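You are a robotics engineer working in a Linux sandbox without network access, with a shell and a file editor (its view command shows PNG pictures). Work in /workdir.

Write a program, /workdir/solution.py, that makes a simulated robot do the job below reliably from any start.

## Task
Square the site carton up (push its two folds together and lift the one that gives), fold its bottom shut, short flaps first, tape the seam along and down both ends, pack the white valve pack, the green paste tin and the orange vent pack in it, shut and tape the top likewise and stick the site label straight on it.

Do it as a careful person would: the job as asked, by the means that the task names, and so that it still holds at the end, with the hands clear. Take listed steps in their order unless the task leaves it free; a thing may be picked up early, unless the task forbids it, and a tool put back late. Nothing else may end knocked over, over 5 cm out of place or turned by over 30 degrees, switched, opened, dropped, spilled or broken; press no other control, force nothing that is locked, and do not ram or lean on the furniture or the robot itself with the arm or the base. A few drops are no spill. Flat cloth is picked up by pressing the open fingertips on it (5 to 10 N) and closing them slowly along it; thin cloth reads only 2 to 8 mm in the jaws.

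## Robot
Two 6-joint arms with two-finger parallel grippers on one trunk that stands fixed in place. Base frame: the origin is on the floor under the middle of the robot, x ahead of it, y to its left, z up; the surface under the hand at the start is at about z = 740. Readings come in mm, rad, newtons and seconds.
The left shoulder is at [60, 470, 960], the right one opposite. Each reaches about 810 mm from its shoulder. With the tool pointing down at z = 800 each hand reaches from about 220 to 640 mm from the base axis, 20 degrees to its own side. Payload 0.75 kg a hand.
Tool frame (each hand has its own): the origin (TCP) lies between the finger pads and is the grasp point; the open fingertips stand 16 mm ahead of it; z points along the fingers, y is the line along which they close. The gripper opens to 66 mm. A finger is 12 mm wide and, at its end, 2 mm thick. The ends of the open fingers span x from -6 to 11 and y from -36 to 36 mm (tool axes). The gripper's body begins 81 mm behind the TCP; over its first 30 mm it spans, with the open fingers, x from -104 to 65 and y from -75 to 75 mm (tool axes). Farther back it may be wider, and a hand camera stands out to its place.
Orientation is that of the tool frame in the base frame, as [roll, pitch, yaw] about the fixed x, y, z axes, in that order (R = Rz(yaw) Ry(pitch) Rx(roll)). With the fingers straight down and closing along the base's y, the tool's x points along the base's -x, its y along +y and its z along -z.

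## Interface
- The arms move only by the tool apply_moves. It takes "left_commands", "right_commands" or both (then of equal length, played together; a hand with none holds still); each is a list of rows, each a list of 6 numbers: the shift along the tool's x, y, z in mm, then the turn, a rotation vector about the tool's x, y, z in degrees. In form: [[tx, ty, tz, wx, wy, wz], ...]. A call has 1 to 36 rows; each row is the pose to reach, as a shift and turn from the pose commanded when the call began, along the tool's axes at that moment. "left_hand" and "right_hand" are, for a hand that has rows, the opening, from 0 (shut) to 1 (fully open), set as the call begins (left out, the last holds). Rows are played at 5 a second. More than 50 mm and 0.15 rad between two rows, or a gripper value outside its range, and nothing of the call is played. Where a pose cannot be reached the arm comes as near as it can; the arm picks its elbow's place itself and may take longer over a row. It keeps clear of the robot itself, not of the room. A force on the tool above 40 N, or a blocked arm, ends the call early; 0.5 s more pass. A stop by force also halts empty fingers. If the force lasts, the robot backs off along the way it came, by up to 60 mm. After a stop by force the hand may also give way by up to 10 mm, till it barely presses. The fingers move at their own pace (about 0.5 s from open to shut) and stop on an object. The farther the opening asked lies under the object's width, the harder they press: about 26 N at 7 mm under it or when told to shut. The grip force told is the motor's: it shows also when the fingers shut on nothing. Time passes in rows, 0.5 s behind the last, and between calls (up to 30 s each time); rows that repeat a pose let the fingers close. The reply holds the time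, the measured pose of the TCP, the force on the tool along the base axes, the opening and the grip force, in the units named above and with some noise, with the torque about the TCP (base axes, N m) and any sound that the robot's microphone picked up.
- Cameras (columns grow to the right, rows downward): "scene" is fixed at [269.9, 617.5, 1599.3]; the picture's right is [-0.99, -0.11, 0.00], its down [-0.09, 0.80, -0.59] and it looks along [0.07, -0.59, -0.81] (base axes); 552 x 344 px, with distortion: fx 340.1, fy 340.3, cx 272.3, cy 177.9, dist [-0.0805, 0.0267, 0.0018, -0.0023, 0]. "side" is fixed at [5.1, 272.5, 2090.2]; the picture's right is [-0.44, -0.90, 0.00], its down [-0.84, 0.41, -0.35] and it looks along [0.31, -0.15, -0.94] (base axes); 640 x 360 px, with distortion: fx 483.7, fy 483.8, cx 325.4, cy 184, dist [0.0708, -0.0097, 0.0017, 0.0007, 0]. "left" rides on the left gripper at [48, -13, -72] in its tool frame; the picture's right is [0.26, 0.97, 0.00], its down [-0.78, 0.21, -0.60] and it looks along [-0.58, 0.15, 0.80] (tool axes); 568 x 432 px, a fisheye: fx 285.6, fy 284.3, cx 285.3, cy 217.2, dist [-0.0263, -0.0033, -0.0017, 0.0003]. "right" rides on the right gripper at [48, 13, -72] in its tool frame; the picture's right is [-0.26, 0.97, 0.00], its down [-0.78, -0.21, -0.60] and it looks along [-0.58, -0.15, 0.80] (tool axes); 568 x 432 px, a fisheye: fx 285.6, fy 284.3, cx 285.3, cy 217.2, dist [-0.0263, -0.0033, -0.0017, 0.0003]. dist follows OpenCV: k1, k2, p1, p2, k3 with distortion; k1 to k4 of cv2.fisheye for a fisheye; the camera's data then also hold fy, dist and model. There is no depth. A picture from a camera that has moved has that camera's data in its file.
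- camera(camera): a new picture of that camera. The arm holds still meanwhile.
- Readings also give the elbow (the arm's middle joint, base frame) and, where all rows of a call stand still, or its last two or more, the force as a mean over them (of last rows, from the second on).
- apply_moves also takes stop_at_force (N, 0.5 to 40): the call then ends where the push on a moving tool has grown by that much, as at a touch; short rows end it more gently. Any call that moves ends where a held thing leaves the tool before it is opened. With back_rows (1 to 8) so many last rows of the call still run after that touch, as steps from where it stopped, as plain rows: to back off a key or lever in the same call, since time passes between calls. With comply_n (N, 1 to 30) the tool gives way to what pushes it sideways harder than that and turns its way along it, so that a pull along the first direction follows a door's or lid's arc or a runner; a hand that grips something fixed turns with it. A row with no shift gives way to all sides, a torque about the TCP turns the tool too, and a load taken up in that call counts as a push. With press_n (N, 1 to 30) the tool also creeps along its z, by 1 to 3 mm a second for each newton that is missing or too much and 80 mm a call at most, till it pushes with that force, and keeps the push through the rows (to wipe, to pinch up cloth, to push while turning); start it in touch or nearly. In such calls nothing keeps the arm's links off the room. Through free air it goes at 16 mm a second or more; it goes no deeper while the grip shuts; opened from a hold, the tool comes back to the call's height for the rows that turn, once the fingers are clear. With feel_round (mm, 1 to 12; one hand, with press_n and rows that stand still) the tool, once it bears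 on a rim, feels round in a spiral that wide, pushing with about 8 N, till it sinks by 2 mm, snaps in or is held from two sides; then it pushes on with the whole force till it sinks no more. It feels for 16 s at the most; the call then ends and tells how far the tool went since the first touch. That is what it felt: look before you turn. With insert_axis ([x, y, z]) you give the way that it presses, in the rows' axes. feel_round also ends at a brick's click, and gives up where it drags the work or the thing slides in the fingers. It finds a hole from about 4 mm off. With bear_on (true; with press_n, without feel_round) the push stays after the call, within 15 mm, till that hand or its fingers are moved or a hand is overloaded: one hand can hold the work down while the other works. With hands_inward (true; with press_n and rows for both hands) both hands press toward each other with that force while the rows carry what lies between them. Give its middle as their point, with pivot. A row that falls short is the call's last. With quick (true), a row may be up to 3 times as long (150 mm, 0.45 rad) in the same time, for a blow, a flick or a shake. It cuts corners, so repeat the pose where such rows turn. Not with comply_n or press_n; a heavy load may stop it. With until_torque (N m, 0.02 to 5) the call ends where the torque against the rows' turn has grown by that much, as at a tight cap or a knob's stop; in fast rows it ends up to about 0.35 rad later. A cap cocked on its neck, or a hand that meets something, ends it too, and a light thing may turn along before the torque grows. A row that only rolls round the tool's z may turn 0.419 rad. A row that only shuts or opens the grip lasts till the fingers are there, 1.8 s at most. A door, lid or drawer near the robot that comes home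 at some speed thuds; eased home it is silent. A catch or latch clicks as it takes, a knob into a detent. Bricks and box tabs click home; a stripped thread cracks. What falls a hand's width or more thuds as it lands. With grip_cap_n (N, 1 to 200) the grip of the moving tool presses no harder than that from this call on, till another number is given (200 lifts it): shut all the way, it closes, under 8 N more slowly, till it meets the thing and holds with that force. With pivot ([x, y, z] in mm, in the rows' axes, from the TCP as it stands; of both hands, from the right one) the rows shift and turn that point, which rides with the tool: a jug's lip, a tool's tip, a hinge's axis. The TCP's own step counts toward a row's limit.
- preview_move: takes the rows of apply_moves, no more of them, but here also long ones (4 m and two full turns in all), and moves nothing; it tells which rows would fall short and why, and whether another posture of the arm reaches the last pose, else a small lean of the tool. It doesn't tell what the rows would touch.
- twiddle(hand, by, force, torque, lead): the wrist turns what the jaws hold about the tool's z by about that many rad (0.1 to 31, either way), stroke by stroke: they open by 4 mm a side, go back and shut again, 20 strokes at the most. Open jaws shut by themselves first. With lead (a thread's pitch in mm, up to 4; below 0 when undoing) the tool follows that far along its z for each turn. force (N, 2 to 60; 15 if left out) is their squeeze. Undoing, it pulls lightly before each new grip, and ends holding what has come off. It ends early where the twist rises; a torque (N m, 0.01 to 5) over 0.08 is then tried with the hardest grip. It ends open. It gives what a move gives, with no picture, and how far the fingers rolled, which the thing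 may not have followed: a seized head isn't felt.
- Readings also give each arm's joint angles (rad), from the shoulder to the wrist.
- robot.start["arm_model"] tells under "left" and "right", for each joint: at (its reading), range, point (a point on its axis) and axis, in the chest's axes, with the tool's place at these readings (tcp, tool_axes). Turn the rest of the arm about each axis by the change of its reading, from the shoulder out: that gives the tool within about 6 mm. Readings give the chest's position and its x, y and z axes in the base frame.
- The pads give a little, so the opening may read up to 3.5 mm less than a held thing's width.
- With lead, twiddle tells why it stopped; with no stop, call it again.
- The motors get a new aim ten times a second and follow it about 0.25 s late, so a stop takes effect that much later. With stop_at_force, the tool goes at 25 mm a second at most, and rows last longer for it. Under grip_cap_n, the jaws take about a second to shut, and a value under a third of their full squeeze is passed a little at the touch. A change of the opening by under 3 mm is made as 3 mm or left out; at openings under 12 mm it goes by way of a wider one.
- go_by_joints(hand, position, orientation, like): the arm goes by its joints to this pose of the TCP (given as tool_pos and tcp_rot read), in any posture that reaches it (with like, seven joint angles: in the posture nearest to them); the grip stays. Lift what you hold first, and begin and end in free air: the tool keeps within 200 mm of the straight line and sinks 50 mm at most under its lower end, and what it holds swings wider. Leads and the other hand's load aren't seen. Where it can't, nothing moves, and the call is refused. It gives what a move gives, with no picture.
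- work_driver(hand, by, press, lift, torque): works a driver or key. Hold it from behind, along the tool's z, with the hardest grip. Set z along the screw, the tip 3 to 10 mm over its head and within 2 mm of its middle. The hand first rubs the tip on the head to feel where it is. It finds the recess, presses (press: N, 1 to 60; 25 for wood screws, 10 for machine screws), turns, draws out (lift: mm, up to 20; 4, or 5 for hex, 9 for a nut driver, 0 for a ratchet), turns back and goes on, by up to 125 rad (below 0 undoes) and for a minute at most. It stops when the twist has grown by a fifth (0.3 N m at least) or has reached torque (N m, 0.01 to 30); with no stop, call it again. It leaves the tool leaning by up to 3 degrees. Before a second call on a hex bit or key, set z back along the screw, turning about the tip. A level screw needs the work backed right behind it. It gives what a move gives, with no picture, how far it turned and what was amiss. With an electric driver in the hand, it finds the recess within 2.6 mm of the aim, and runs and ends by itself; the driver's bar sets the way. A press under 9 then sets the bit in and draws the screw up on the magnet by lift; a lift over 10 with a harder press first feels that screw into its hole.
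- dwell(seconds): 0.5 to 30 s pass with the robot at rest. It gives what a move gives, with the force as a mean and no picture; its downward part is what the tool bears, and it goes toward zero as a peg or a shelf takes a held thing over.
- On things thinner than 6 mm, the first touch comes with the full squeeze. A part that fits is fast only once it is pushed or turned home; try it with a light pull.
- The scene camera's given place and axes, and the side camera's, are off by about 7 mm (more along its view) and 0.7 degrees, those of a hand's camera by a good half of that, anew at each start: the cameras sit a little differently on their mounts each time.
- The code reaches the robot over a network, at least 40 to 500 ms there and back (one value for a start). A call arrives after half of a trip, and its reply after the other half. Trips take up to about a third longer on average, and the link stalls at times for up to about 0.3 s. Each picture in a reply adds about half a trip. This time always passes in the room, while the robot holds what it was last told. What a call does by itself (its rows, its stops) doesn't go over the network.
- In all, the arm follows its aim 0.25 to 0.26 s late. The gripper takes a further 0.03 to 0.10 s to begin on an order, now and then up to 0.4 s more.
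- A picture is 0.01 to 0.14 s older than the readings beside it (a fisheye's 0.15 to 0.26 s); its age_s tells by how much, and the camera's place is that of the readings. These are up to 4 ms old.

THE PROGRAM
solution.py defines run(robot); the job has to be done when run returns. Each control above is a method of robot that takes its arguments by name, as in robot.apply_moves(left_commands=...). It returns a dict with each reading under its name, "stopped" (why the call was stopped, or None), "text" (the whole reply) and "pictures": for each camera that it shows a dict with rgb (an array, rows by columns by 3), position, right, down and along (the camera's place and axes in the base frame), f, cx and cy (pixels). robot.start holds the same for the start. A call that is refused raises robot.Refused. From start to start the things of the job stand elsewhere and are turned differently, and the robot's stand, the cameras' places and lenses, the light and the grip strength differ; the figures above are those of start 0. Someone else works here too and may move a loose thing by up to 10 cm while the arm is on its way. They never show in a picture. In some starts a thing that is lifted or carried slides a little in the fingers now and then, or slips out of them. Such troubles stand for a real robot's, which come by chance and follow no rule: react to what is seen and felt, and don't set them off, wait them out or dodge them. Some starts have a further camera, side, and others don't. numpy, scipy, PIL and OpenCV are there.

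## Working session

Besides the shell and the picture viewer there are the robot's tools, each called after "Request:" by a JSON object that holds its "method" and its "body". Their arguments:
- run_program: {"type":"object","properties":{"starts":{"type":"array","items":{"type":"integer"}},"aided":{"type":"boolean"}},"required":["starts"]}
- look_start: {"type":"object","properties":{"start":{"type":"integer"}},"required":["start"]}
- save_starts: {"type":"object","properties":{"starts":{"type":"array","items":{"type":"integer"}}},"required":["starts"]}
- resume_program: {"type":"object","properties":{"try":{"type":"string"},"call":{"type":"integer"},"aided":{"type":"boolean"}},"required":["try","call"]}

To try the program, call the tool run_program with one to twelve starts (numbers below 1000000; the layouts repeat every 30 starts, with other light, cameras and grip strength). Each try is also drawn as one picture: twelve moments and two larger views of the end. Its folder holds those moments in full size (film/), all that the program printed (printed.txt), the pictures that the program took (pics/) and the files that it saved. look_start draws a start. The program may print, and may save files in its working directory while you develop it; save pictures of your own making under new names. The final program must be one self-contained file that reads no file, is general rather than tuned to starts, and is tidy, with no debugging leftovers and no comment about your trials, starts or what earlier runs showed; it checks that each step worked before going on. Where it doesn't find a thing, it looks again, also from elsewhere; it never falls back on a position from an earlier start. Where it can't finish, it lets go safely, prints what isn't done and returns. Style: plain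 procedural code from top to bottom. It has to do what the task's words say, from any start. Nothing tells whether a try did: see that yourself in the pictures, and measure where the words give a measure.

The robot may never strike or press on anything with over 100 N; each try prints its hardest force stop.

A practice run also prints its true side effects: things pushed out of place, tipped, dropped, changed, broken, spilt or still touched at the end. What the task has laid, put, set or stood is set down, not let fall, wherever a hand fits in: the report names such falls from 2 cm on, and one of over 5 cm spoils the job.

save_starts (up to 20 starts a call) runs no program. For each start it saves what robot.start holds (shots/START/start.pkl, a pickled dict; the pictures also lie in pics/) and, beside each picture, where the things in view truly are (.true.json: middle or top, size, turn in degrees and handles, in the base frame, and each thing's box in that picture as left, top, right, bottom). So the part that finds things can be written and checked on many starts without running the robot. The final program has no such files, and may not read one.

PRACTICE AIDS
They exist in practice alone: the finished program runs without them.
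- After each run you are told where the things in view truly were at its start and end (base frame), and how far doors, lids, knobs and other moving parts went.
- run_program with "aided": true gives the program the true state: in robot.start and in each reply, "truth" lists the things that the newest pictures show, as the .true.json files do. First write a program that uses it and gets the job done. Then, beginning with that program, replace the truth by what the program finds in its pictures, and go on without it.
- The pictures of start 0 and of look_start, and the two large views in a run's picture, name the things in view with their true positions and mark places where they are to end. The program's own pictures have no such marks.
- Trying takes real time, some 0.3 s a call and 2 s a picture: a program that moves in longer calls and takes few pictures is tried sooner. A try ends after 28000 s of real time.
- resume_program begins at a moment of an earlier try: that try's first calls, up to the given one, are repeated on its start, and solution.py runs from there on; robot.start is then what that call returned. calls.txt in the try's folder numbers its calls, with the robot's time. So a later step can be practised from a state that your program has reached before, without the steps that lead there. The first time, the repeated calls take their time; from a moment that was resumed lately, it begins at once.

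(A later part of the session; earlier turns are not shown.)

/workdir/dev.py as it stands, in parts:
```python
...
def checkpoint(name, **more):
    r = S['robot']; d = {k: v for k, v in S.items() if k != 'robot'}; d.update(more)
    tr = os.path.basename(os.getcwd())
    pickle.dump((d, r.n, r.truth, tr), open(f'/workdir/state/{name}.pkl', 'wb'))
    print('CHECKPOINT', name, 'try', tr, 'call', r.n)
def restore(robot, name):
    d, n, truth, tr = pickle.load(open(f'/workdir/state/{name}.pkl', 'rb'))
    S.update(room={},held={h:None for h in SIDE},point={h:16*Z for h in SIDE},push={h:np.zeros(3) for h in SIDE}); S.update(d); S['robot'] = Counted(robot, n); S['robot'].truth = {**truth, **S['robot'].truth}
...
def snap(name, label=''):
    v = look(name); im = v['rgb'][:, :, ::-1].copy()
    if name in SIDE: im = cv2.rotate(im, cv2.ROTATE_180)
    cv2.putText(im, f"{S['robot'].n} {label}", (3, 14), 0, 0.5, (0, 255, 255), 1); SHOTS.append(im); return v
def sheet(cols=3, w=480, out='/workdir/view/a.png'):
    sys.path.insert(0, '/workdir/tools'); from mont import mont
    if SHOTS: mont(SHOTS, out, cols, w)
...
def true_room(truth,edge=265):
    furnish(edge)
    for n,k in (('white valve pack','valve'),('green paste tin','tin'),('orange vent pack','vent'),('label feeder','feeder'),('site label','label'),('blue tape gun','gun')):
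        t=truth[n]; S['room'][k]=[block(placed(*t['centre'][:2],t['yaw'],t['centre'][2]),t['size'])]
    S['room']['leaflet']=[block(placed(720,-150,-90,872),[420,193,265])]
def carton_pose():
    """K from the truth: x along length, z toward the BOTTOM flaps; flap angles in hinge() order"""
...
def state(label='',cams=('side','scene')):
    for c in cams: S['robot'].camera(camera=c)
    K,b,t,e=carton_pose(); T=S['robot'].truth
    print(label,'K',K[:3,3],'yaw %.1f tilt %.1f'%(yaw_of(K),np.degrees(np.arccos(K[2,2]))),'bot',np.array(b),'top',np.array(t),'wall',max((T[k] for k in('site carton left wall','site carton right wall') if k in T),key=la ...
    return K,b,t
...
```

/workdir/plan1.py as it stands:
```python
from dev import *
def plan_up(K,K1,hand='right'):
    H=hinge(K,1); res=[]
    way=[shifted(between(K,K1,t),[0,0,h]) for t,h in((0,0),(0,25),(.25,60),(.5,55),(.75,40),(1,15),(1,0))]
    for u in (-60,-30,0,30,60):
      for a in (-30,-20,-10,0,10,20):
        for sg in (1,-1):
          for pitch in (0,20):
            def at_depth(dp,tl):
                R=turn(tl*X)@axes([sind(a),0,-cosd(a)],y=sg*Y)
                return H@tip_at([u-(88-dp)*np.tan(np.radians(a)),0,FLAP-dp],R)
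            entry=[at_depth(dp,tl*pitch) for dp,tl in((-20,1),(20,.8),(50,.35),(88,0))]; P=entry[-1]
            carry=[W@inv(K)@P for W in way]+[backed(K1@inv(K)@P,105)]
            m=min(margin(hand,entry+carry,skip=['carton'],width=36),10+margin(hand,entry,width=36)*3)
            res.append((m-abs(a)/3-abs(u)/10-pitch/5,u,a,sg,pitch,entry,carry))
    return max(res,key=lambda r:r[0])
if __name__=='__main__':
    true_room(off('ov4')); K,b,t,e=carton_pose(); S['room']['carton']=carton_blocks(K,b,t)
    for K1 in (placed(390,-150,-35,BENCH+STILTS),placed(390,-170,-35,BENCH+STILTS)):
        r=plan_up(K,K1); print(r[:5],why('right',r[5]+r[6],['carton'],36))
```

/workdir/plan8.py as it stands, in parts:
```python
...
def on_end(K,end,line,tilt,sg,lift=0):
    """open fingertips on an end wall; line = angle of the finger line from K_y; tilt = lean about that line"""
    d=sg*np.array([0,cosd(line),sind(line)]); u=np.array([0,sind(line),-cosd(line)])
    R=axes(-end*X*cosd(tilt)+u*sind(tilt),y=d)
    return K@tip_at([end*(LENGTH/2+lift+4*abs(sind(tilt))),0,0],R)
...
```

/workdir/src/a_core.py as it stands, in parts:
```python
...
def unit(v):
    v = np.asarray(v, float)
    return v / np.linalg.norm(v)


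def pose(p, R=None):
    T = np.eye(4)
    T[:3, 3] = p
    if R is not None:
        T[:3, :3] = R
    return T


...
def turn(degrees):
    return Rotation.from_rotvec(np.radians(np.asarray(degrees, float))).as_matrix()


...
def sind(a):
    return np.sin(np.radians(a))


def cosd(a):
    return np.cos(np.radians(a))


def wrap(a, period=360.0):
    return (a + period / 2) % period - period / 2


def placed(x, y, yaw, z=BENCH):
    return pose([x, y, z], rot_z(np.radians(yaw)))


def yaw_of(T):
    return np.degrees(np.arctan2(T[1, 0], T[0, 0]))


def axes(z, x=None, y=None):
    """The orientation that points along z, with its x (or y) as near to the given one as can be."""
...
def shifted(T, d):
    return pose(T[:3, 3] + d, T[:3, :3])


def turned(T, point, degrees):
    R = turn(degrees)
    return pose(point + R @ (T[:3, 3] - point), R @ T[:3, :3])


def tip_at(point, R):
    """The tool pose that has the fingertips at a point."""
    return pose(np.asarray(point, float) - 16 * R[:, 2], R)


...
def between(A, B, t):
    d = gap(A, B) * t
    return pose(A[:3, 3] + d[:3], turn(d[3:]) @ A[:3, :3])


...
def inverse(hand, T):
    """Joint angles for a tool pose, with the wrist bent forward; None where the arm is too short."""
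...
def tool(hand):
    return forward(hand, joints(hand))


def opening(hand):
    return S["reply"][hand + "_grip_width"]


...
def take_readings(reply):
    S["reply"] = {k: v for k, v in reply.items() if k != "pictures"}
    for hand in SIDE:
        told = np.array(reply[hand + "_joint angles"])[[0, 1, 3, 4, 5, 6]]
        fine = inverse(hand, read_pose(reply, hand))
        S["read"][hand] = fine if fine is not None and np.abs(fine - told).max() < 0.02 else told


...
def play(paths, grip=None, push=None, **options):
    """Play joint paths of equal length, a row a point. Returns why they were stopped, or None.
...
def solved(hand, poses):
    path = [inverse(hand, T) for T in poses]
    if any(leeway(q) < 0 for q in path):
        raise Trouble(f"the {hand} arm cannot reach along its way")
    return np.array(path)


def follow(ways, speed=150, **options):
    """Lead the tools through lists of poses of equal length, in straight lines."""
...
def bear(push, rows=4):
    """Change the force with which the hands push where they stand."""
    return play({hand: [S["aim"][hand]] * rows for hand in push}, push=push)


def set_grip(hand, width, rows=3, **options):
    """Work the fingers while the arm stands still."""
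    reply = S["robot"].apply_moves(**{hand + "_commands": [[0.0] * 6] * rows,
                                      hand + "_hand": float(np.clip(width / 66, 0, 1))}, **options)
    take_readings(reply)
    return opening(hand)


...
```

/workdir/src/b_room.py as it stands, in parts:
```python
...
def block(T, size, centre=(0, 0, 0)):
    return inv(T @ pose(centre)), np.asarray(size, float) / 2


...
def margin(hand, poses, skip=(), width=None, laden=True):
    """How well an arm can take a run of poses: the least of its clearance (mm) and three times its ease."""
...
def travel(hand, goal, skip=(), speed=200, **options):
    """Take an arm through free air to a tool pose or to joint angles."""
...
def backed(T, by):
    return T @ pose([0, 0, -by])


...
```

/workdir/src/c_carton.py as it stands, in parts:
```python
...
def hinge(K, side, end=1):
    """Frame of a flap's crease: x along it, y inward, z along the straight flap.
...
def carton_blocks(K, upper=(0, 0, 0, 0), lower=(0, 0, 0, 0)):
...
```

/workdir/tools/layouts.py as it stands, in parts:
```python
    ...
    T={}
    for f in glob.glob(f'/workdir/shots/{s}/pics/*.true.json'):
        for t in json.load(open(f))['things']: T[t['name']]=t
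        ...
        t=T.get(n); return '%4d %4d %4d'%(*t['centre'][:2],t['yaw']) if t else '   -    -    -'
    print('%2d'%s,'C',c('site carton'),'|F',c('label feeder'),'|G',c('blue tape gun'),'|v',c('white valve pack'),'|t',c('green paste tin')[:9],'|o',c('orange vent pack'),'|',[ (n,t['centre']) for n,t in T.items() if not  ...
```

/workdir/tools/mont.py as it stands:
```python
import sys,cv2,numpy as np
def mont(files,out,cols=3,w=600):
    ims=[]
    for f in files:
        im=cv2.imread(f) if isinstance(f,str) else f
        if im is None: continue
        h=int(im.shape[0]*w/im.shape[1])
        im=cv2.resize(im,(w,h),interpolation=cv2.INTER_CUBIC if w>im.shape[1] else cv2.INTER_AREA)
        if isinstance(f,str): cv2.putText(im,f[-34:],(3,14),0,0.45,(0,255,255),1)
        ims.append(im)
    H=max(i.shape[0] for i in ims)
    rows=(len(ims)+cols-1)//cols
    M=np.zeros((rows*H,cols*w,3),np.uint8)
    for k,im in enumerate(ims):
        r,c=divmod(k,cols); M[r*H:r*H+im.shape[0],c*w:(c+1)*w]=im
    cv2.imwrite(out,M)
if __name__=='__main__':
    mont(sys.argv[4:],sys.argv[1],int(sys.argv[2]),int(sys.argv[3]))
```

```bash
cd /workdir; cat > solution.py <<'E'
import sys; sys.path.insert(0,'/workdir')
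from plan8 import *
def run(robot):
    restore(robot,'sz4'); L,R='left','right'
    K,b,t=state('start')
    P=lambda K,lift=0:{R:[on_end(K,1,60,48,1,lift)],L:[on_end(K,-1,30,40,1,lift)]}
    sq=lambda F: {R:-F*K[:3,0],L:F*K[:3,0]}
    def rep(l,n=1):
        for i in range(n):
            r=S['robot'].camera(camera='scene'); c=tru('site carton')
            print(l,'t %.1f'%S['reply']['clock'],[(t['name'][12:],t['centre']) for t in r['truth'] if 'wall' in t['name'] or 'front bottom' in t['name']][:2],*[f"{h[0]} {at(inv(K)@tool(h),16*Z)}" for h in(R,L)])
    bear(sq(12),6); rep('F12')
    play({h:solved(h,[P(shifted(K,z*Z))[h][0] for z in(20,40)]) for h in(R,L)},push=sq(12)); rep('fast',3)
    follow(P(K),30,push=sq(12)); bear(sq(0)); K,b,t=state('eased')
    follow(P(K),30,push=sq(0))
    rows={h:[np.r_[tool(h)[:3,:3].T@(z*Z),0,0,0].tolist() for z in(0,0,0,0,0,0,0,0,0,0,0,0,0,0,0,5,10,15,20,25,30,35,35)] for h in(R,L)}
    r=S['robot'].apply_moves(left_commands=rows[L],right_commands=rows[R],hands_inward=True,press_n=10); take_readings(r); rep('inward',3); print(r['text'][:900])
E
```

```text
(no output)
```

Request:
{"method": "resume_program", "body": {"try": "040_start4", "call": 374, "aided": true}}

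```text
start 4: the program ran to its end; ended at 681 s after 17 calls; force stops 0; side effects: site carton right is still touched; site carton left is still touched; picture: runs/041_start4/film.png
truly, at the start (base frame, mm): site carton middle [415.0, -75.0, 742.0], turned -90.0 degrees; white valve pack middle [558.0, 272.0, 759.0], turned -89.0 degrees; site carton inside top [370.0, -75.0, 818.0], turned -90.0 degrees; green paste tin middle [315.0, 92.0, 758.0], turned 2.0 degrees; orange vent pack middle [402.0, 265.0, 756.0], turned -163.0 degrees; site label middle [530.0, 150.0, 815.0], turned -90.0 degrees; label feeder middle [556.0, 150.0, 777.0], turned -90.0 degrees; site carton left bottom flap middle [330.0, -40.0, 748.0], turned to 0.0 degrees (shut 90.0, open 0.0); site carton front bottom flap middle [326.0, -75.0, 742.0], turned to 0.0 degrees (shut 90.0, open 0.0); site carton back bottom flap middle [326.0, -225.0, 751.0], turned to 0.0 degrees (shut 90.0, open 0.0); site carton left wall middle [415.0, -40.0, 748.0], turned to 2.0 degrees (shut 90.0, open 0.0); site carton right bottom flap middle [330.0, -260.0, 744.0], turned to -0.0 degrees (shut 90.0, open 0.0); site carton back wall middle [415.0, -225.0, 751.0], turned to 178.0 degrees (shut 90.0, open 0.0); site carton right wall middle [415.0, -260.0, 744.0], turned to 2.0 degrees (shut 90.0, open 0.0); site carton left top flap middle [500.0, -40.0, 748.0], turned to 0.0 degrees (shut 90.0, open 0.0); site carton front top flap middle [504.0, -75.0, 742.0], turned to 0.0 degrees (shut 90.0, open 0.0)
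truly, at the end (base frame, mm): site carton middle [379.0, -191.0, 872.0], turned -20.0 degrees; white valve pack middle [558.0, 272.0, 759.0], turned -89.0 degrees; site carton inside top [407.0, -120.0, 916.0], turned -20.0 degrees; green paste tin middle [315.0, 125.0, 758.0], turned 9.0 degrees; orange vent pack middle [402.0, 265.0, 756.0], turned -163.0 degrees; site label middle [530.0, 151.0, 815.0], turned -91.0 degrees; site carton right wall middle [509.0, -157.0, 866.0], turned to 90.4 degrees (shut 90.0, open 0.0); site carton left wall middle [299.0, -81.0, 878.0], turned to 90.4 degrees (shut 90.0, open 0.0); site carton right bottom flap middle [475.0, -145.0, 915.0], turned to 89.9 degrees (shut 90.0, open 0.0); site carton left bottom flap middle [337.0, -95.0, 922.0], turned to 89.9 degrees (shut 90.0, open 0.0); site carton right top flap middle [505.0, -155.0, 781.0], turned to 0.3 degrees (shut 90.0, open 0.0); site carton front bottom flap middle [394.0, -156.0, 922.0], turned to 90.2 degrees (shut 90.0, open 0.0); site carton back bottom flap middle [419.0, -83.0, 922.0], turned to 90.3 degrees (shut 90.0, open 0.0); site carton back wall middle [429.0, -46.0, 872.0], turned to 89.6 degrees (shut 90.0, open 0.0); site carton front top flap middle [374.0, -190.0, 783.0], turned to -0.1 degrees (shut 90.0, open 0.0); site carton back top flap middle [425.0, -44.0, 783.0], turned to -2.0 degrees (shut 90.0, open 0.0)
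truly, parts that move: site carton left bottom flap turns from 90 (shut) to 0 (open) degrees: 0 at the start, 0 to 90 on the way, 89.9 at the end; site carton front bottom flap turns from 90 (shut) to 0 (open) degrees: 0 at the start, 0 to 90.2 on the way, 90.2 at the end; site carton back bottom flap turns from 90 (shut) to 0 (open) degrees: 0 at the start, 0 to 90.3 on the way, 90.3 at the end; site carton left wall turns from 90 (shut) to 0 (open) degrees: 2 at the start, 2 to 90.4 on the way, 90.4 at the end; site carton right bottom flap turns from 90 (shut) to 0 (open) degrees: -0 at the start, -0 to 90 on the way, 89.9 at the end; site carton back wall turns from 90 (shut) to 0 (open) degrees: 178 at the start, 89.6 to 178 on the way, 89.6 at the end; site carton right wall turns from 90 (shut) to 0 (open) degrees: 2 at the start, 2 to 90.4 on the way, 90.4 at the end; site carton left top flap turns from 90 (shut) to 0 (open) degrees: 0 at the start, 0 to 0 on the way, 0 at the end
start K [ 401.5 -124.7  866.4] yaw -17.6 tilt 0.1 bot [90.  90.3 90.  90.2] top [ 0.3 -1.9 12.  -0.1] wall 90.4 err 1 
F12 t 667.2 [('left wall', [295.0, -89.0, 866.0]), ('right wall', [508.0, -159.0, 866.0])] r [116.8  -1.6  -7.2] l [-119.5   -2.7   -4.1]
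fast t 668.6 [('left wall', [297.0, -88.0, 868.0]), ('right wall', [509.0, -159.0, 866.0])] r [117.4  -0.5  32.9] l [-117.6   -0.1   32.9]
fast t 668.6 [('left wall', [297.0, -88.0, 868.0]), ('right wall', [509.0, -159.0, 866.0])] r [117.4  -0.5  32.9] l [-117.6   -0.1   32.9]
fast t 668.6 [('left wall', [297.0, -88.0, 868.0]), ('right wall', [509.0, -159.0, 866.0])] r [117.4  -0.5  32.9] l [-117.6   -0.1   32.9]
eased K [ 402.8 -122.4  866.4] yaw -17.7 tilt 0.2 bot [90.  90.3 90.  90.2] top [ 0.3 -2.  12.  -0.1] wall 90.4 err 1 
inward t 680.3 [('right wall', [509.0, -157.0, 866.0]), ('left wall', [299.0, -81.0, 878.0])] r [117.1 -15.   23.3] l [-118.9  -25.5   24.1]
inward t 680.3 [('right wall', [509.0, -157.0, 866.0]), ('left wall', [299.0, -81.0, 878.0])] r [117.1 -15.   23.3] l [-118.9  -25.5   24.1]
inward t 680.3 [('right wall', [509.0, -157.0, 866.0]), ('left wall', [299.0, -81.0, 878.0])] r [117.1 -15.   23.3] l [-118.9  -25.5   24.1]
clock: 680.3
left_tool_pos: [277.4, -103.2, 895.5]
left_tcp_rot: [2.423, 0.674, 2.267]
left_force: [-11.3, 8.4, -2.2]
left_moment: [-0.09, -0.09, -0.15]
left_grip_width: 55.5
left_finger_force: 0.1
left_joint angles: [1.475, 1.065, 0.0, 0.641, -0.948, 1.478, 0.977]
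left_elbow: [88.0, 179.9, 1053.1]
right_tool_pos: [516.8, -179.6, 890.8]
right_tcp_rot: [2.018, -0.327, -2.887]
right_force: [24.3, -0.6, -4.4]
right_moment: [-0.16, -0.4, 0.06]
right_grip_width: 55.9
right_finger_force: 0.3
right_joint angles: [0.229, 0.897, 0.0, 1.114, 1.115, 1.543, -0.113]
right_elbow: [325.0, -408.1, 1100.9]
left joints allow a turn about the tool's z of: [4.014, -2.094]
right joints allow a turn about the tool's z of: [3.142, -2.967]
chest position: [-0.1, 0.1, 960.1]
chest axes: [[1.0, 0.0, 0.0], [0.0, 1.0, 0.0], [0.0, 0.0, 1.0]]
stops so far: 3, the hardest at 40 N
```

```bash
cd /workdir; cat >> plan8.py <<'E'
def on_edge(K,end,tilt,sg,w=44,lift=0,kz=0):
    """open fingers astride an upright edge: end=1 far-front, -1 near-back"""
    n=end*unit([-1,1,0]); R=axes(n*cosd(tilt)-Z*sind(tilt),y=sg*np.cross(Z,n))
    return K@tip_at(end*np.array([LENGTH/2,-WIDTH/2,0])+kz*Z+n*(w/2-lift-4*abs(sind(tilt))),R)
E
cat > /tmp/c.py <<'E'
import sys; sys.path.insert(0,'/workdir')
from plan8 import *
true_room(off('tt4')); S['room']['leaflet']=[block(placed(799,-190,-90,872),[420,193,265])]; K,b,t,e=carton_pose()
for hand,end in(('right',1),('left',-1)):
  for tilt in(0,15,30):
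    for sg in(1,-1):
        P=[on_edge(K,end,tilt,sg,lift=50),on_edge(K,end,tilt,sg),on_edge(shifted(K,40*Z),end,tilt,sg)]
        print(hand,tilt,sg,np.degrees(inverse(hand,P[1])).round(),why(hand,P,['carton'],44))
E
python /tmp/c.py
```

```text
right 0 1 [   7.   59.   71.   76.  105. -132.] ease(q2,q3=63,q5=110):22 gun:32 ease(q2,q3=73,q5=106):48
right 0 -1 [  7.  59.  71.  76. 105.  48.] gun:-2 bench:13 gun:46
right 15 1 [   8.   52.   74.   66.   96. -130.] gun:45 ease(q2,q3=74,q5=96):55 ease(q2,q3=75,q5=98):69
right 15 -1 [ 8. 52. 74. 66. 96. 50.] gun:-7 gun:24 gun:47
right 30 1 [  10.   44.   77.   56.   87. -125.] gun:67 ease(q2,q3=77,q5=87):77 ease(q2,q3=76,q5=90):80
right 30 -1 [10. 44. 77. 56. 87. 55.] gun:31 gun:45 ease(q2,q3=76,q5=90):80
left 0 1 [  62.   42.  117.  179.   69. -180.] ease(q6,q3=128,q5=77):-14 ease(q6,q3=117,q5=69):-14 ease(q6,q3=119,q5=64):-13
left 0 -1 [ 62.  42. 117. 179.  69.   0.] ease(q4,q3=128,q5=77):-11 ease(q4,q3=117,q5=69):-12 ease(q4,q3=119,q5=64):-12
left 15 1 [  62.   33.  118.  179.   46. -179.] ease(q6,q3=129,q5=52):-13 ease(q6,q3=118,q5=46):-13 ease(q6,q3=118,q5=39):-12
left 15 -1 [ 62.  33. 118. 179.  46.   1.] ease(q4,q3=129,q5=52):-11 ease(q4,q3=118,q5=46):-11 ease(q4,q3=118,q5=39):-10
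left 30 1 [  62.   26.  113.  177.   20. -178.] ease(q6,q3=125,q5=26):-10 ease(q6,q3=113,q5=20):-9 ease(q6,q3=112,q5=14):-6
left 30 -1 [ 62.  26. 113. 177.  20.   2.] ease(q4,q3=125,q5=26):-8 ease(q4,q3=113,q5=20):-7 ease(q4,q3=112,q5=14):-4
```

```bash
cd /workdir && python - <<'E'
s=open('plan8.py').read(); s=s[:s.index('def on_edge')]+'''def on_edge(K,end,tilt,sg,w=44,lift=0,kz=0,skew=0):
    """open fingers astride an upright edge: end=1 far-front, -1 near-back; skew turns the tool toward the long wall's normal"""
    a=45+skew; n=end*np.array([-cosd(a),sind(a),0]); R=axes(n*cosd(tilt)-Z*sind(tilt),y=sg*np.cross(Z,n))
    mid=end*np.array([LENGTH/2-w*sind(a)/2,-WIDTH/2+w*cosd(a)/2,0])
    return K@tip_at(mid+kz*Z-n*(lift+4*abs(sind(tilt))),R)
'''
open('plan8.py','w').write(s)
E
cat > solution.py <<'E'
import sys; sys.path.insert(0,'/workdir')
from plan8 import *
def run(robot):
    restore(robot,'tt4'); L,R='left','right'
    K,b,t=state('start'); true_room(S['robot'].truth); S['room']['carton']=carton_blocks(K,b,t)
    S['room']['leaflet']=[block(placed(830,-190,-90,872),[420,193,265])]
    P=lambda K,lift=0:{R:[on_edge(K,1,15,1,44,lift)],L:[on_edge(K,-1,10,-1,44,lift,skew=18)]}
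    print([why(h,P(K,45)[h]+P(K)[h]+P(shifted(K,40*Z))[h],['carton'],44) for h in(R,L)])
    for h in(R,L): travel(h,P(K,45)[h][0],grip={h:44})
    follow(P(K),40,push={R:0*Z,L:0*Z}); checkpoint('vz4')
    d=K[:3,:3]@unit([LENGTH,-WIDTH,0]); sq=lambda F: {R:-F*d,L:F*d}
    def rep(l):
        S['robot'].camera(camera='scene'); S['robot'].camera(camera='side'); K2,b,t,e=carton_pose()
        print(l,'box',gap(K,K2),*[f"{h[0]} {at(inv(K)@tool(h),16*Z)} w{opening(h)}" for h in(R,L)])
    rep('touch')
    for F in(6,12):
        bear(sq(F),6); rep(f'F{F}')
        follow(P(shifted(K,30*Z)),30,push=sq(F)); rep(' up')
        if F==12: snap('right'); snap('left')
        follow(P(K),30,push=sq(F)); bear(sq(0))
    follow(P(K,45),50); K,b,t=state('free')
    T=K@tip_at([-20,0,HEIGHT/2+3],axes([sind(45),0,-cosd(45)],y=-Y))
    travel(L,shifted(T,30*Z)); follow({L:[T]},40); bear({L:-10*Z}); rep('pressed')
    follow({L:[shifted(T,-30*K[:3,0])]},20,push={L:-10*Z}); rep('dragged'); bear({L:0*Z}); follow({L:[shifted(tool(L),30*Z)]},40)
    sheet(2,500)
E
```

```text
(no output)
```

Request:
{"method": "resume_program", "body": {"try": "038_start4", "call": 368, "aided": true}}

```text
start 4: the program crashed; ended at 686 s after 31 calls; force stops 0; side effects: none; picture: runs/042_start4/film.png
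truly, at the start (base frame, mm): site carton middle [415.0, -75.0, 742.0], turned -90.0 degrees; white valve pack middle [558.0, 272.0, 759.0], turned -89.0 degrees; site carton inside top [370.0, -75.0, 818.0], turned -90.0 degrees; green paste tin middle [315.0, 92.0, 758.0], turned 2.0 degrees; orange vent pack middle [402.0, 265.0, 756.0], turned -163.0 degrees; site label middle [530.0, 150.0, 815.0], turned -90.0 degrees; label feeder middle [556.0, 150.0, 777.0], turned -90.0 degrees; site carton left bottom flap middle [330.0, -40.0, 748.0], turned to 0.0 degrees (shut 90.0, open 0.0); site carton front bottom flap middle [326.0, -75.0, 742.0], turned to 0.0 degrees (shut 90.0, open 0.0); site carton back bottom flap middle [326.0, -225.0, 751.0], turned to 0.0 degrees (shut 90.0, open 0.0); site carton left wall middle [415.0, -40.0, 748.0], turned to 2.0 degrees (shut 90.0, open 0.0); site carton right bottom flap middle [330.0, -260.0, 744.0], turned to -0.0 degrees (shut 90.0, open 0.0); site carton back wall middle [415.0, -225.0, 751.0], turned to 178.0 degrees (shut 90.0, open 0.0); site carton right wall middle [415.0, -260.0, 744.0], turned to 2.0 degrees (shut 90.0, open 0.0); site carton left top flap middle [500.0, -40.0, 748.0], turned to 0.0 degrees (shut 90.0, open 0.0); site carton front top flap middle [504.0, -75.0, 742.0], turned to 0.0 degrees (shut 90.0, open 0.0)
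truly, at the end (base frame, mm): site carton middle [386.0, -207.0, 866.0], turned -13.0 degrees; white valve pack middle [558.0, 272.0, 759.0], turned -89.0 degrees; site carton inside top [403.0, -132.0, 911.0], turned -13.0 degrees; green paste tin middle [320.0, 121.0, 758.0], turned 8.0 degrees; orange vent pack middle [402.0, 265.0, 756.0], turned -163.0 degrees; site label middle [530.0, 151.0, 815.0], turned -91.0 degrees; site carton right wall middle [512.0, -157.0, 866.0], turned to 90.1 degrees (shut 90.0, open 0.0); site carton right bottom flap middle [474.0, -149.0, 913.0], turned to 89.9 degrees (shut 90.0, open 0.0); site carton back wall middle [419.0, -57.0, 866.0], turned to 89.9 degrees (shut 90.0, open 0.0); site carton left wall middle [293.0, -107.0, 866.0], turned to 90.1 degrees (shut 90.0, open 0.0); site carton right top flap middle [511.0, -157.0, 782.0], turned to 0.3 degrees (shut 90.0, open 0.0); site carton left bottom flap middle [331.0, -116.0, 913.0], turned to 89.9 degrees (shut 90.0, open 0.0); site carton front bottom flap middle [394.0, -170.0, 917.0], turned to 90.2 degrees (shut 90.0, open 0.0); site carton back bottom flap middle [411.0, -94.0, 917.0], turned to 90.2 degrees (shut 90.0, open 0.0); site carton back top flap middle [420.0, -56.0, 778.0], turned to -2.3 degrees (shut 90.0, open 0.0); site carton left top flap middle [301.0, -109.0, 782.0], turned to 12.0 degrees (shut 90.0, open 0.0)
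truly, parts that move: site carton left bottom flap turns from 90 (shut) to 0 (open) degrees: 0 at the start, 0 to 90 on the way, 89.9 at the end; site carton front bottom flap turns from 90 (shut) to 0 (open) degrees: 0 at the start, 0 to 90.2 on the way, 90.2 at the end; site carton back bottom flap turns from 90 (shut) to 0 (open) degrees: 0 at the start, 0 to 90.3 on the way, 90.2 at the end; site carton left wall turns from 90 (shut) to 0 (open) degrees: 2 at the start, 2 to 90.4 on the way, 90.1 at the end; site carton right bottom flap turns from 90 (shut) to 0 (open) degrees: -0 at the start, -0 to 90 on the way, 89.9 at the end; site carton back wall turns from 90 (shut) to 0 (open) degrees: 178 at the start, 89.6 to 178 on the way, 89.9 at the end; site carton right wall turns from 90 (shut) to 0 (open) degrees: 2 at the start, 2 to 90.4 on the way, 90.1 at the end; site carton left top flap turns from 90 (shut) to 0 (open) degrees: 0 at the start, 0 to 12 on the way, 12 at the end
start K [ 400.9 -124.5  866.2] yaw -17.8 tilt 0.3 bot [90.  90.3 90.  90.2] top [ 0.3 -1.9 12.  -0.1] wall 90.4 err 1 
['ease(q2,q3=68,q5=101):46 ease(q2,q3=74,q5=96):55 ease(q2,q3=75,q5=98):69', 'tin:-2 tin:-2 tin:38']
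CHECKPOINT vz4 try 042_start4 call 373
touch box [ 4.3 -8.8  0.2  0.2  0.1  4.1] r [104.8 -69.3  -3.2] w44.0 l [-94.8  68.3   1.9] w44.0
F6 box [ 3.8 -9.2  0.3  0.1 -0.1  4.8] r [104.2 -68.6  -2.2] w44.8 l [-95.1  67.1   1.7] w44.4
 up box [ 1.1 -8.6 26.1 -1.  -0.2  5.6] r [102.3 -67.9  25.2] w44.8 l [-97.3  66.1  26.1] w44.4
F12 box [ 2.2 -8.2  0.3  0.2 -0.   6.4] r [103.7 -65.2  -2.7] w44.8 l [-97.   63.9   2.9] w45.1
 up box [-1.1 -7.6 26.  -1.5 -0.2  6.8] r [100.4 -65.4  26.1] w45.1 l [-100.5   62.8   25.4] w45.1
  [call 396 stopped: stopped in row 4 (right hand): the held thing left the tool; the commanded pose is now the measured  ]
free K [ 402.4 -132.1  866.4] yaw -12.8 tilt 0.1 bot [89.9 90.2 89.9 90.2] top [ 0.3 -2.3 12.   0. ] wall 90.1 err 1 
Traceback (most recent call last):
  File "solution.py", line 23, in run
    travel(L,shifted(T,30*Z)); follow({L:[T]},40); bear({L:-10*Z}); rep('pressed')
    ~~~~~~^^^^^^^^^^^^^^^^^^^
  File "/workdir/src/b_room.py", line 124, in travel
    corners = route(hand, solved(hand, [goal])[0] if goal.shape == (4, 4) else goal, skip)
                          ~~~~~~^^^^^^^^^^^^^^
  File "/workdir/src/a_core.py", line 284, in solved
    raise Trouble(f"the {hand} arm cannot reach along its way")
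dev.Trouble: the left arm cannot reach along its way
```

```bash
cd /workdir
python tools/mont.py view/a.png 4 380 $(for s in 1 2 3 6 8 9 12 13 16 17 18 20 21 22 23 27; do echo shots/$s/pics/000_scene.png; done)
```

```text
(no output)
```

View /workdir/view/a.png

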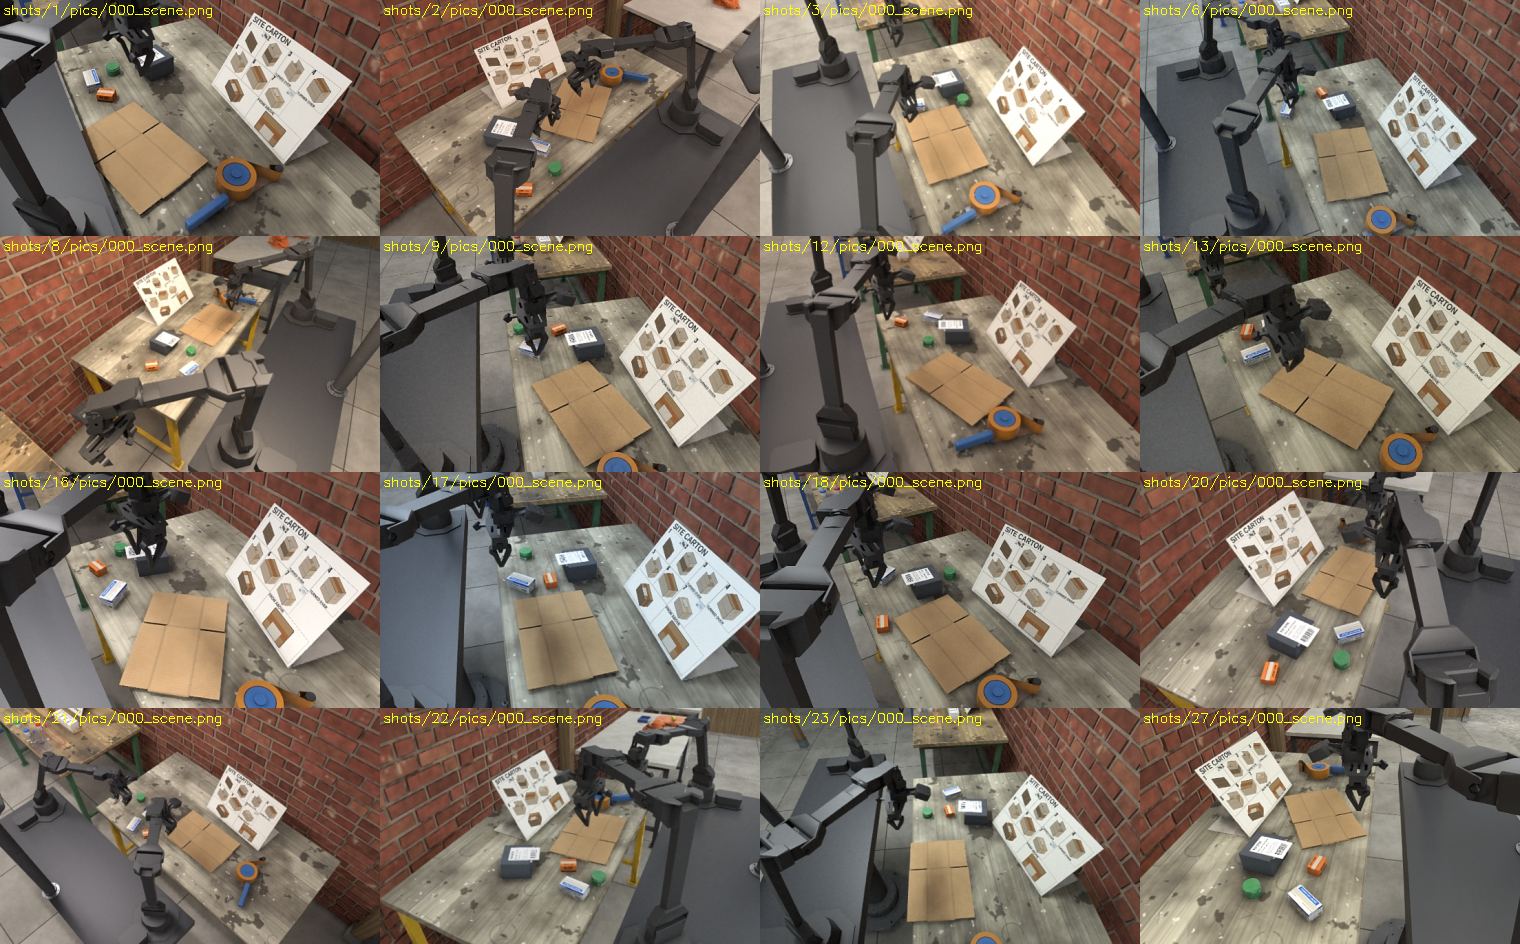

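```bash
cd /workdir && cat >> plan8.py <<'E'
DIAG=unit([LENGTH,-WIDTH,0])
def flip_way(K,way,dyaw=0,kz=-20,to=(0,0)):
    c=at(K,kz*Z); up=turned(shifted(K,(965-c[2])*Z),c,dyaw*Z); mid=at(up,kz*Z)
    rolls=[turned(up,mid,way*a*up[:3,:3]@DIAG) for a in(0,45,90,135,180)]
    K1=rolls[-1].copy(); K1[2,3]=BENCH+HEIGHT/2; K1[:2,3]+=to
    return [K,shifted(K,40*Z)]+rolls+[shifted(K1,45*Z),K1]
LEAN=np.array([1,1,.7,.35,0,-.35,-.7,-1,-1])
def flip_hand(hand,Ks,kz=-20):
    end=SIDE[hand]; res=[]
    for tilt,sg,skew in itertools.product((20,35),(1,-1),(0,-12,12)):
        P=[on_edge(K,end,tilt*s,sg,44,5,kz,skew) for K,s in zip(Ks,LEAN)]
        P=[backed(P[0],50)]+P+[backed(P[-1],50)]
        res.append((margin(hand,P,['carton'],44)-abs(skew)/2,tilt,sg,skew,P))
    return max(res,key=lambda r:r[0])
E
sed -i "/^if __name__=='__main__':/,/^def on_edge/{/^def on_edge/!d}" plan8.py
cat > /tmp/c.py <<'E'
import sys; sys.path.insert(0,'/workdir')
from plan8 import *
true_room(off('tt4')); S['room']['leaflet']=[block(placed(799,-190,-90,872),[420,193,265])]; K,b,t,e=carton_pose()
for K0 in(placed(400,-130,-40,867),placed(470,-140,-40,867),placed(380,-160,-45,867),placed(400,-130,-25,867)):
  for dyaw in(0,-15):
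    for way in(1,-1):
        Ks=flip_way(K0,way,dyaw); r=flip_hand('right',Ks); l=flip_hand('left',Ks)
        print(K0[:2,3],dyaw,way,'R',np.round(r[:4]),'L',np.round(l[:4]),yaw_of(Ks[-1]).round(), why('left',l[4],['carton'],44)[:150] if l[0]<5 else '')
E
python /tmp/c.py
```

```text
[ 400. -130.] 0 1 R [25. 35. -1.  0.] L [ 24.  35.  -1. -12.] -109.0 
[ 400. -130.] 0 -1 R [ 0. 35.  1.  0.] L [  6.  35.   1. -12.] -109.0 
[ 400. -130.] -15 1 R [25. 35. -1.  0.] L [38. 35. -1.  0.] -124.0 
[ 400. -130.] -15 -1 R [ 0. 35.  1.  0.] L [ 24.  35.   1. -12.] -124.0 
[ 470. -140.] 0 1 R [24. 35. -1.  0.] L [22. 20. -1.  0.] -109.0 
[ 470. -140.] 0 -1 R [ 9. 35.  1. 12.] L [ 32.  35.   1. -12.] -109.0 
[ 470. -140.] -15 1 R [24. 35. -1.  0.] L [ 8. 35. -1.  0.] -124.0 
[ 470. -140.] -15 -1 R [-10.  35.   1.   0.] L [12. 35.  1. 12.] -124.0 
[ 380. -160.] 0 1 R [24. 35. -1.  0.] L [ 31.  35.  -1. -12.] -114.0 
[ 380. -160.] 0 -1 R [-10.  35.   1.   0.] L [12. 35.  1.  0.] -114.0 
[ 380. -160.] -15 1 R [24. 35. -1.  0.] L [46. 35. -1.  0.] -129.0 
[ 380. -160.] -15 -1 R [-10.  35.   1.   0.] L [ 26.  35.   1. -12.] -129.0 
[ 400. -130.] 0 1 R [ 26.  35.  -1. -12.] L [-56.  20.   1.  12.] -94.0 tin:58 tin:43 ease(q6,q3=112,q5=40):81 ease(q6,q3=112,q5=41):98 ease(q6,q3=113,q5=23):19 ease(q4,q3=114,q5=16):-0 ease(q5,q3=113,q5=24):49 stand:54 st
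[ 400. -130.] 0 -1 R [10. 35.  1.  0.] L [-60.  20.   1.   0.] -94.0 ease(q6,q3=127,q5=44):17 ease(q6,q3=116,q5=40):18 ease(q6,q3=117,q5=35):29 ease(q6,q3=117,q5=33):42 ease(q4,q3=119,q5=59):47 ease(q4,q3=119,q5=70):-10
[ 400. -130.] -15 1 R [28. 35. -1.  0.] L [14. 35. -1.  0.] -109.0 
[ 400. -130.] -15 -1 R [ 0. 35.  1.  0.] L [-29.  20.   1.   0.] -109.0 ease(q6,q3=127,q5=44):17 ease(q6,q3=116,q5=40):18 ease(q6,q3=117,q5=35):29 ease(q6,q3=109,q5=45):111 label:112 ease(q4,q3=115,q5=71):69 ease(q4,q3=119
```

```bash
cd /workdir && cat >> plan8.py <<'E'
def plan_shift(K,K1,hand='right'):
    res=[]; way=[shifted(between(K,K1,t),h*Z) for t,h in((0,0),(0,15),(.5,15),(1,15),(1,0))]
    for side,a,sg in itertools.product((1,3),(-15,0,15),(1,-1)):
        P=hinge(K,side)@tip_at([0,0,FLAP-(87 if a==0 else 82)],axes([sind(a),0,-cosd(a)],y=sg*Y))
        P=[backed(P,110)]+[W@inv(K)@P for W in way]; P+=[backed(P[-1],110)]
        res.append((margin(hand,P,['carton'],36)-abs(a),side,a,sg,P))
    return max(res,key=lambda r:r[0])
E
cat > solution.py <<'E'
import sys; sys.path.insert(0,'/workdir')
from plan8 import *
def run(robot):
    restore(robot,'vz4'); L,R='left','right'
    K,b,t=state('start')
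    P=lambda K,lift=5:{R:[on_edge(K,1,15,1,44,lift)],L:[on_edge(K,-1,10,-1,44,lift,skew=18)]}
    sq=lambda K,F=8: {R:-F*K[:3,:3]@DIAG,L:F*K[:3,:3]@DIAG}
    follow(P(K),30,push=sq(K,0)); bear(sq(K),5); K1=placed(400,-140,-38,867)
    for W in(shifted(K,20*Z),shifted(K1,20*Z),K1): follow(P(W),50,push=sq(W))
    bear(sq(K1,0)); follow(P(K1,55),50); K,b,t=state('turned'); true_room(S['robot'].truth); S['room']['leaflet']=[block(placed(830,-190,-90,872),[420,193,265])]; S['room']['carton']=carton_blocks(K,b,t)
    Ks=flip_way(K,1,-10); P={h:flip_hand(h,Ks) for h in(R,L)}; print(P[R][:4],P[L][:4]); P={h:P[h][4] for h in P}
    for h in P: travel(h,P[h][0],grip={h:44})
    follow({h:[P[h][1]] for h in P},40,push=sq(K,0)); bear(sq(K),5); state('squeezed')
    for k in range(1,9):
        follow({h:[P[h][k+1]] for h in P},90 if k<8 else 30,push=sq(Ks[k]))
        if k in(2,4,6,7,8):
            S['robot'].camera(camera='side'); snap('scene') if k in(4,7) else S['robot'].camera(camera='scene'); print(k,'off',gap(Ks[k],carton_pose()[0]))
    bear(sq(Ks[-1],0),5); follow({h:[P[h][-1]] for h in P},50); K,b,t=state('down'); S['room']['carton']=carton_blocks(K,b,t); travel(L,PARKED); checkpoint('fl4')
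    K=K@pose(0*Z,turn(180*X)); K1=placed(400,-130,-40,BENCH+HEIGHT/2)
    if abs(wrap(yaw_of(K)+40))>90: K1=K1@pose(0*Z,turn(180*Z))
    r=plan_shift(K,K1); print(r[:4]); P=r[4]
    travel(R,P[0],grip={R:36}); follow({R:P[1:2]},50); print('w',set_grip(R,0,4))
    follow({R:P[2:-1]},70); state('shifted'); set_grip(R,30); follow({R:P[-1:]},80); state('free'); snap('scene'); snap('right')
    checkpoint('fm4'); sheet(2,480)
E
```

```text
(no output)
```

Request:
{"method": "resume_program", "body": {"try": "042_start4", "call": 373, "aided": true}}

```text
start 4: the program ran to its end; ended at 757 s after 58 calls; force stops 0; side effects: none; picture: runs/043_start4/film.png
truly, at the start (base frame, mm): site carton middle [415.0, -75.0, 742.0], turned -90.0 degrees; white valve pack middle [558.0, 272.0, 759.0], turned -89.0 degrees; site carton inside top [370.0, -75.0, 818.0], turned -90.0 degrees; green paste tin middle [315.0, 92.0, 758.0], turned 2.0 degrees; orange vent pack middle [402.0, 265.0, 756.0], turned -163.0 degrees; site label middle [530.0, 150.0, 815.0], turned -90.0 degrees; label feeder middle [556.0, 150.0, 777.0], turned -90.0 degrees; site carton left bottom flap middle [330.0, -40.0, 748.0], turned to 0.0 degrees (shut 90.0, open 0.0); site carton front bottom flap middle [326.0, -75.0, 742.0], turned to 0.0 degrees (shut 90.0, open 0.0); site carton back bottom flap middle [326.0, -225.0, 751.0], turned to 0.0 degrees (shut 90.0, open 0.0); site carton left wall middle [415.0, -40.0, 748.0], turned to 2.0 degrees (shut 90.0, open 0.0); site carton right bottom flap middle [330.0, -260.0, 744.0], turned to -0.0 degrees (shut 90.0, open 0.0); site carton back wall middle [415.0, -225.0, 751.0], turned to 178.0 degrees (shut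 90.0, open 0.0); site carton right wall middle [415.0, -260.0, 744.0], turned to 2.0 degrees (shut 90.0, open 0.0); site carton left top flap middle [500.0, -40.0, 748.0], turned to 0.0 degrees (shut 90.0, open 0.0); site carton front top flap middle [504.0, -75.0, 742.0], turned to 0.0 degrees (shut 90.0, open 0.0)
truly, at the end (base frame, mm): site carton middle [457.0, -72.0, 792.0], turned -40.0 degrees; white valve pack middle [558.0, 272.0, 759.0], turned -89.0 degrees; site carton inside top [407.0, -131.0, 748.0], turned -40.0 degrees; green paste tin middle [320.0, 102.0, 758.0], turned 10.0 degrees; orange vent pack middle [402.0, 265.0, 756.0], turned -163.0 degrees; site label middle [530.0, 151.0, 815.0], turned -91.0 degrees; site carton back top flap middle [356.0, -192.0, 881.0], turned to -4.6 degrees (shut 90.0, open 0.0); site carton left top flap middle [327.0, -64.0, 877.0], turned to 12.0 degrees (shut 90.0, open 0.0); site carton right top flap middle [493.0, -202.0, 877.0], turned to 0.3 degrees (shut 90.0, open 0.0); site carton back wall middle [358.0, -189.0, 792.0], turned to 89.9 degrees (shut 90.0, open 0.0); site carton front top flap middle [457.0, -72.0, 881.0], turned to -0.0 degrees (shut 90.0, open 0.0); site carton left wall middle [321.0, -59.0, 792.0], turned to 90.1 degrees (shut 90.0, open 0.0); site carton right wall middle [493.0, -203.0, 792.0], turned to 90.1 degrees (shut 90.0, open 0.0); site carton back bottom flap middle [382.0, -160.0, 742.0], turned to 90.1 degrees (shut 90.0, open 0.0); site carton left bottom flap middle [351.0, -83.0, 746.0], turned to 89.8 degrees (shut 90.0, open 0.0); site carton right bottom flap middle [464.0, -178.0, 746.0], turned to 89.8 degrees (shut 90.0, open 0.0)
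truly, parts that move: site carton left bottom flap turns from 90 (shut) to 0 (open) degrees: 0 at the start, 0 to 90 on the way, 89.8 at the end; site carton front bottom flap turns from 90 (shut) to 0 (open) degrees: 0 at the start, 0 to 90.2 on the way, 90.1 at the end; site carton back bottom flap turns from 90 (shut) to 0 (open) degrees: 0 at the start, 0 to 90.3 on the way, 90.1 at the end; site carton left wall turns from 90 (shut) to 0 (open) degrees: 2 at the start, 2 to 90.4 on the way, 90.1 at the end; site carton right bottom flap turns from 90 (shut) to 0 (open) degrees: -0 at the start, -0 to 90 on the way, 89.8 at the end; site carton back wall turns from 90 (shut) to 0 (open) degrees: 178 at the start, 89.6 to 178 on the way, 89.9 at the end; site carton right wall turns from 90 (shut) to 0 (open) degrees: 2 at the start, 2 to 90.4 on the way, 90.1 at the end; site carton left top flap turns from 90 (shut) to 0 (open) degrees: 0 at the start, 0 to 12 on the way, 12 at the end
start K [ 405.2 -133.3  866.4] yaw -13.6 tilt 0.1 bot [90.  90.3 90.  90.2] top [ 0.3 -2.9 12.   0. ] wall 90.4 err 1 
  [call 381 stopped: stopped in row 4 (right hand): the held thing left the tool; the commanded pose is now the measured  ]
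turned K [ 402.2 -143.7  866.4] yaw -34.4 tilt 0.0 bot [89.9 90.3 89.9 90.2] top [ 0.3 -3.6 12.   0. ] wall 90.3 err 1 
(np.float64(23.67433227394713), 35, -1, 0) (np.float64(23.861150610385966), 35, -1, 0)
squeezed K [ 404.9 -141.4  866.4] yaw -33.3 tilt 0.1 bot [89.9 90.2 89.9 90.2] top [ 0.3 -3.5 12.  -0. ] wall 90.3 err 1 
2 off [ 0.1  3.  -1.1 -1.6  0.2  2. ]
  [call 398 stopped: stopped in row 16 (left hand): the held thing left the tool; the commanded pose is now the measured  ]
4 off [ 0.1  2.3  3.  -0.1 -1.4  1.3]
6 off [ 5.   4.4  6.   0.5 -6.7  1.1]
7 off [ 7.3  3.7  7.5  1.2 -6.7  1. ]
8 off [ 7.   3.6  8.8  1.9 -3.5  0.3]
down K [ 408.  -141.7  792.4] yaw -112.6 tilt 179.9 bot [89.9 90.2 89.9 90.1] top [ 0.3 -3.5 12.  -0. ] wall 90.1 err 1 
CHECKPOINT fl4 try 043_start4 call 417
(np.float64(88.73764124098918), 3, 0, -1)
w 2.6
shifted K [ 407.3 -130.7  792.7] yaw -40.1 tilt 179.8 bot [89.8 90.1 89.8 90.1] top [ 0.3 -4.6 12.  -0. ] wall 90.1 err 1 
free K [ 407.2 -130.5  792.5] yaw -39.9 tilt 179.9 bot [89.8 90.1 89.8 90.1] top [ 0.3 -4.6 12.  -0. ] wall 90.1 err 1 
CHECKPOINT fm4 try 043_start4 call 431
```

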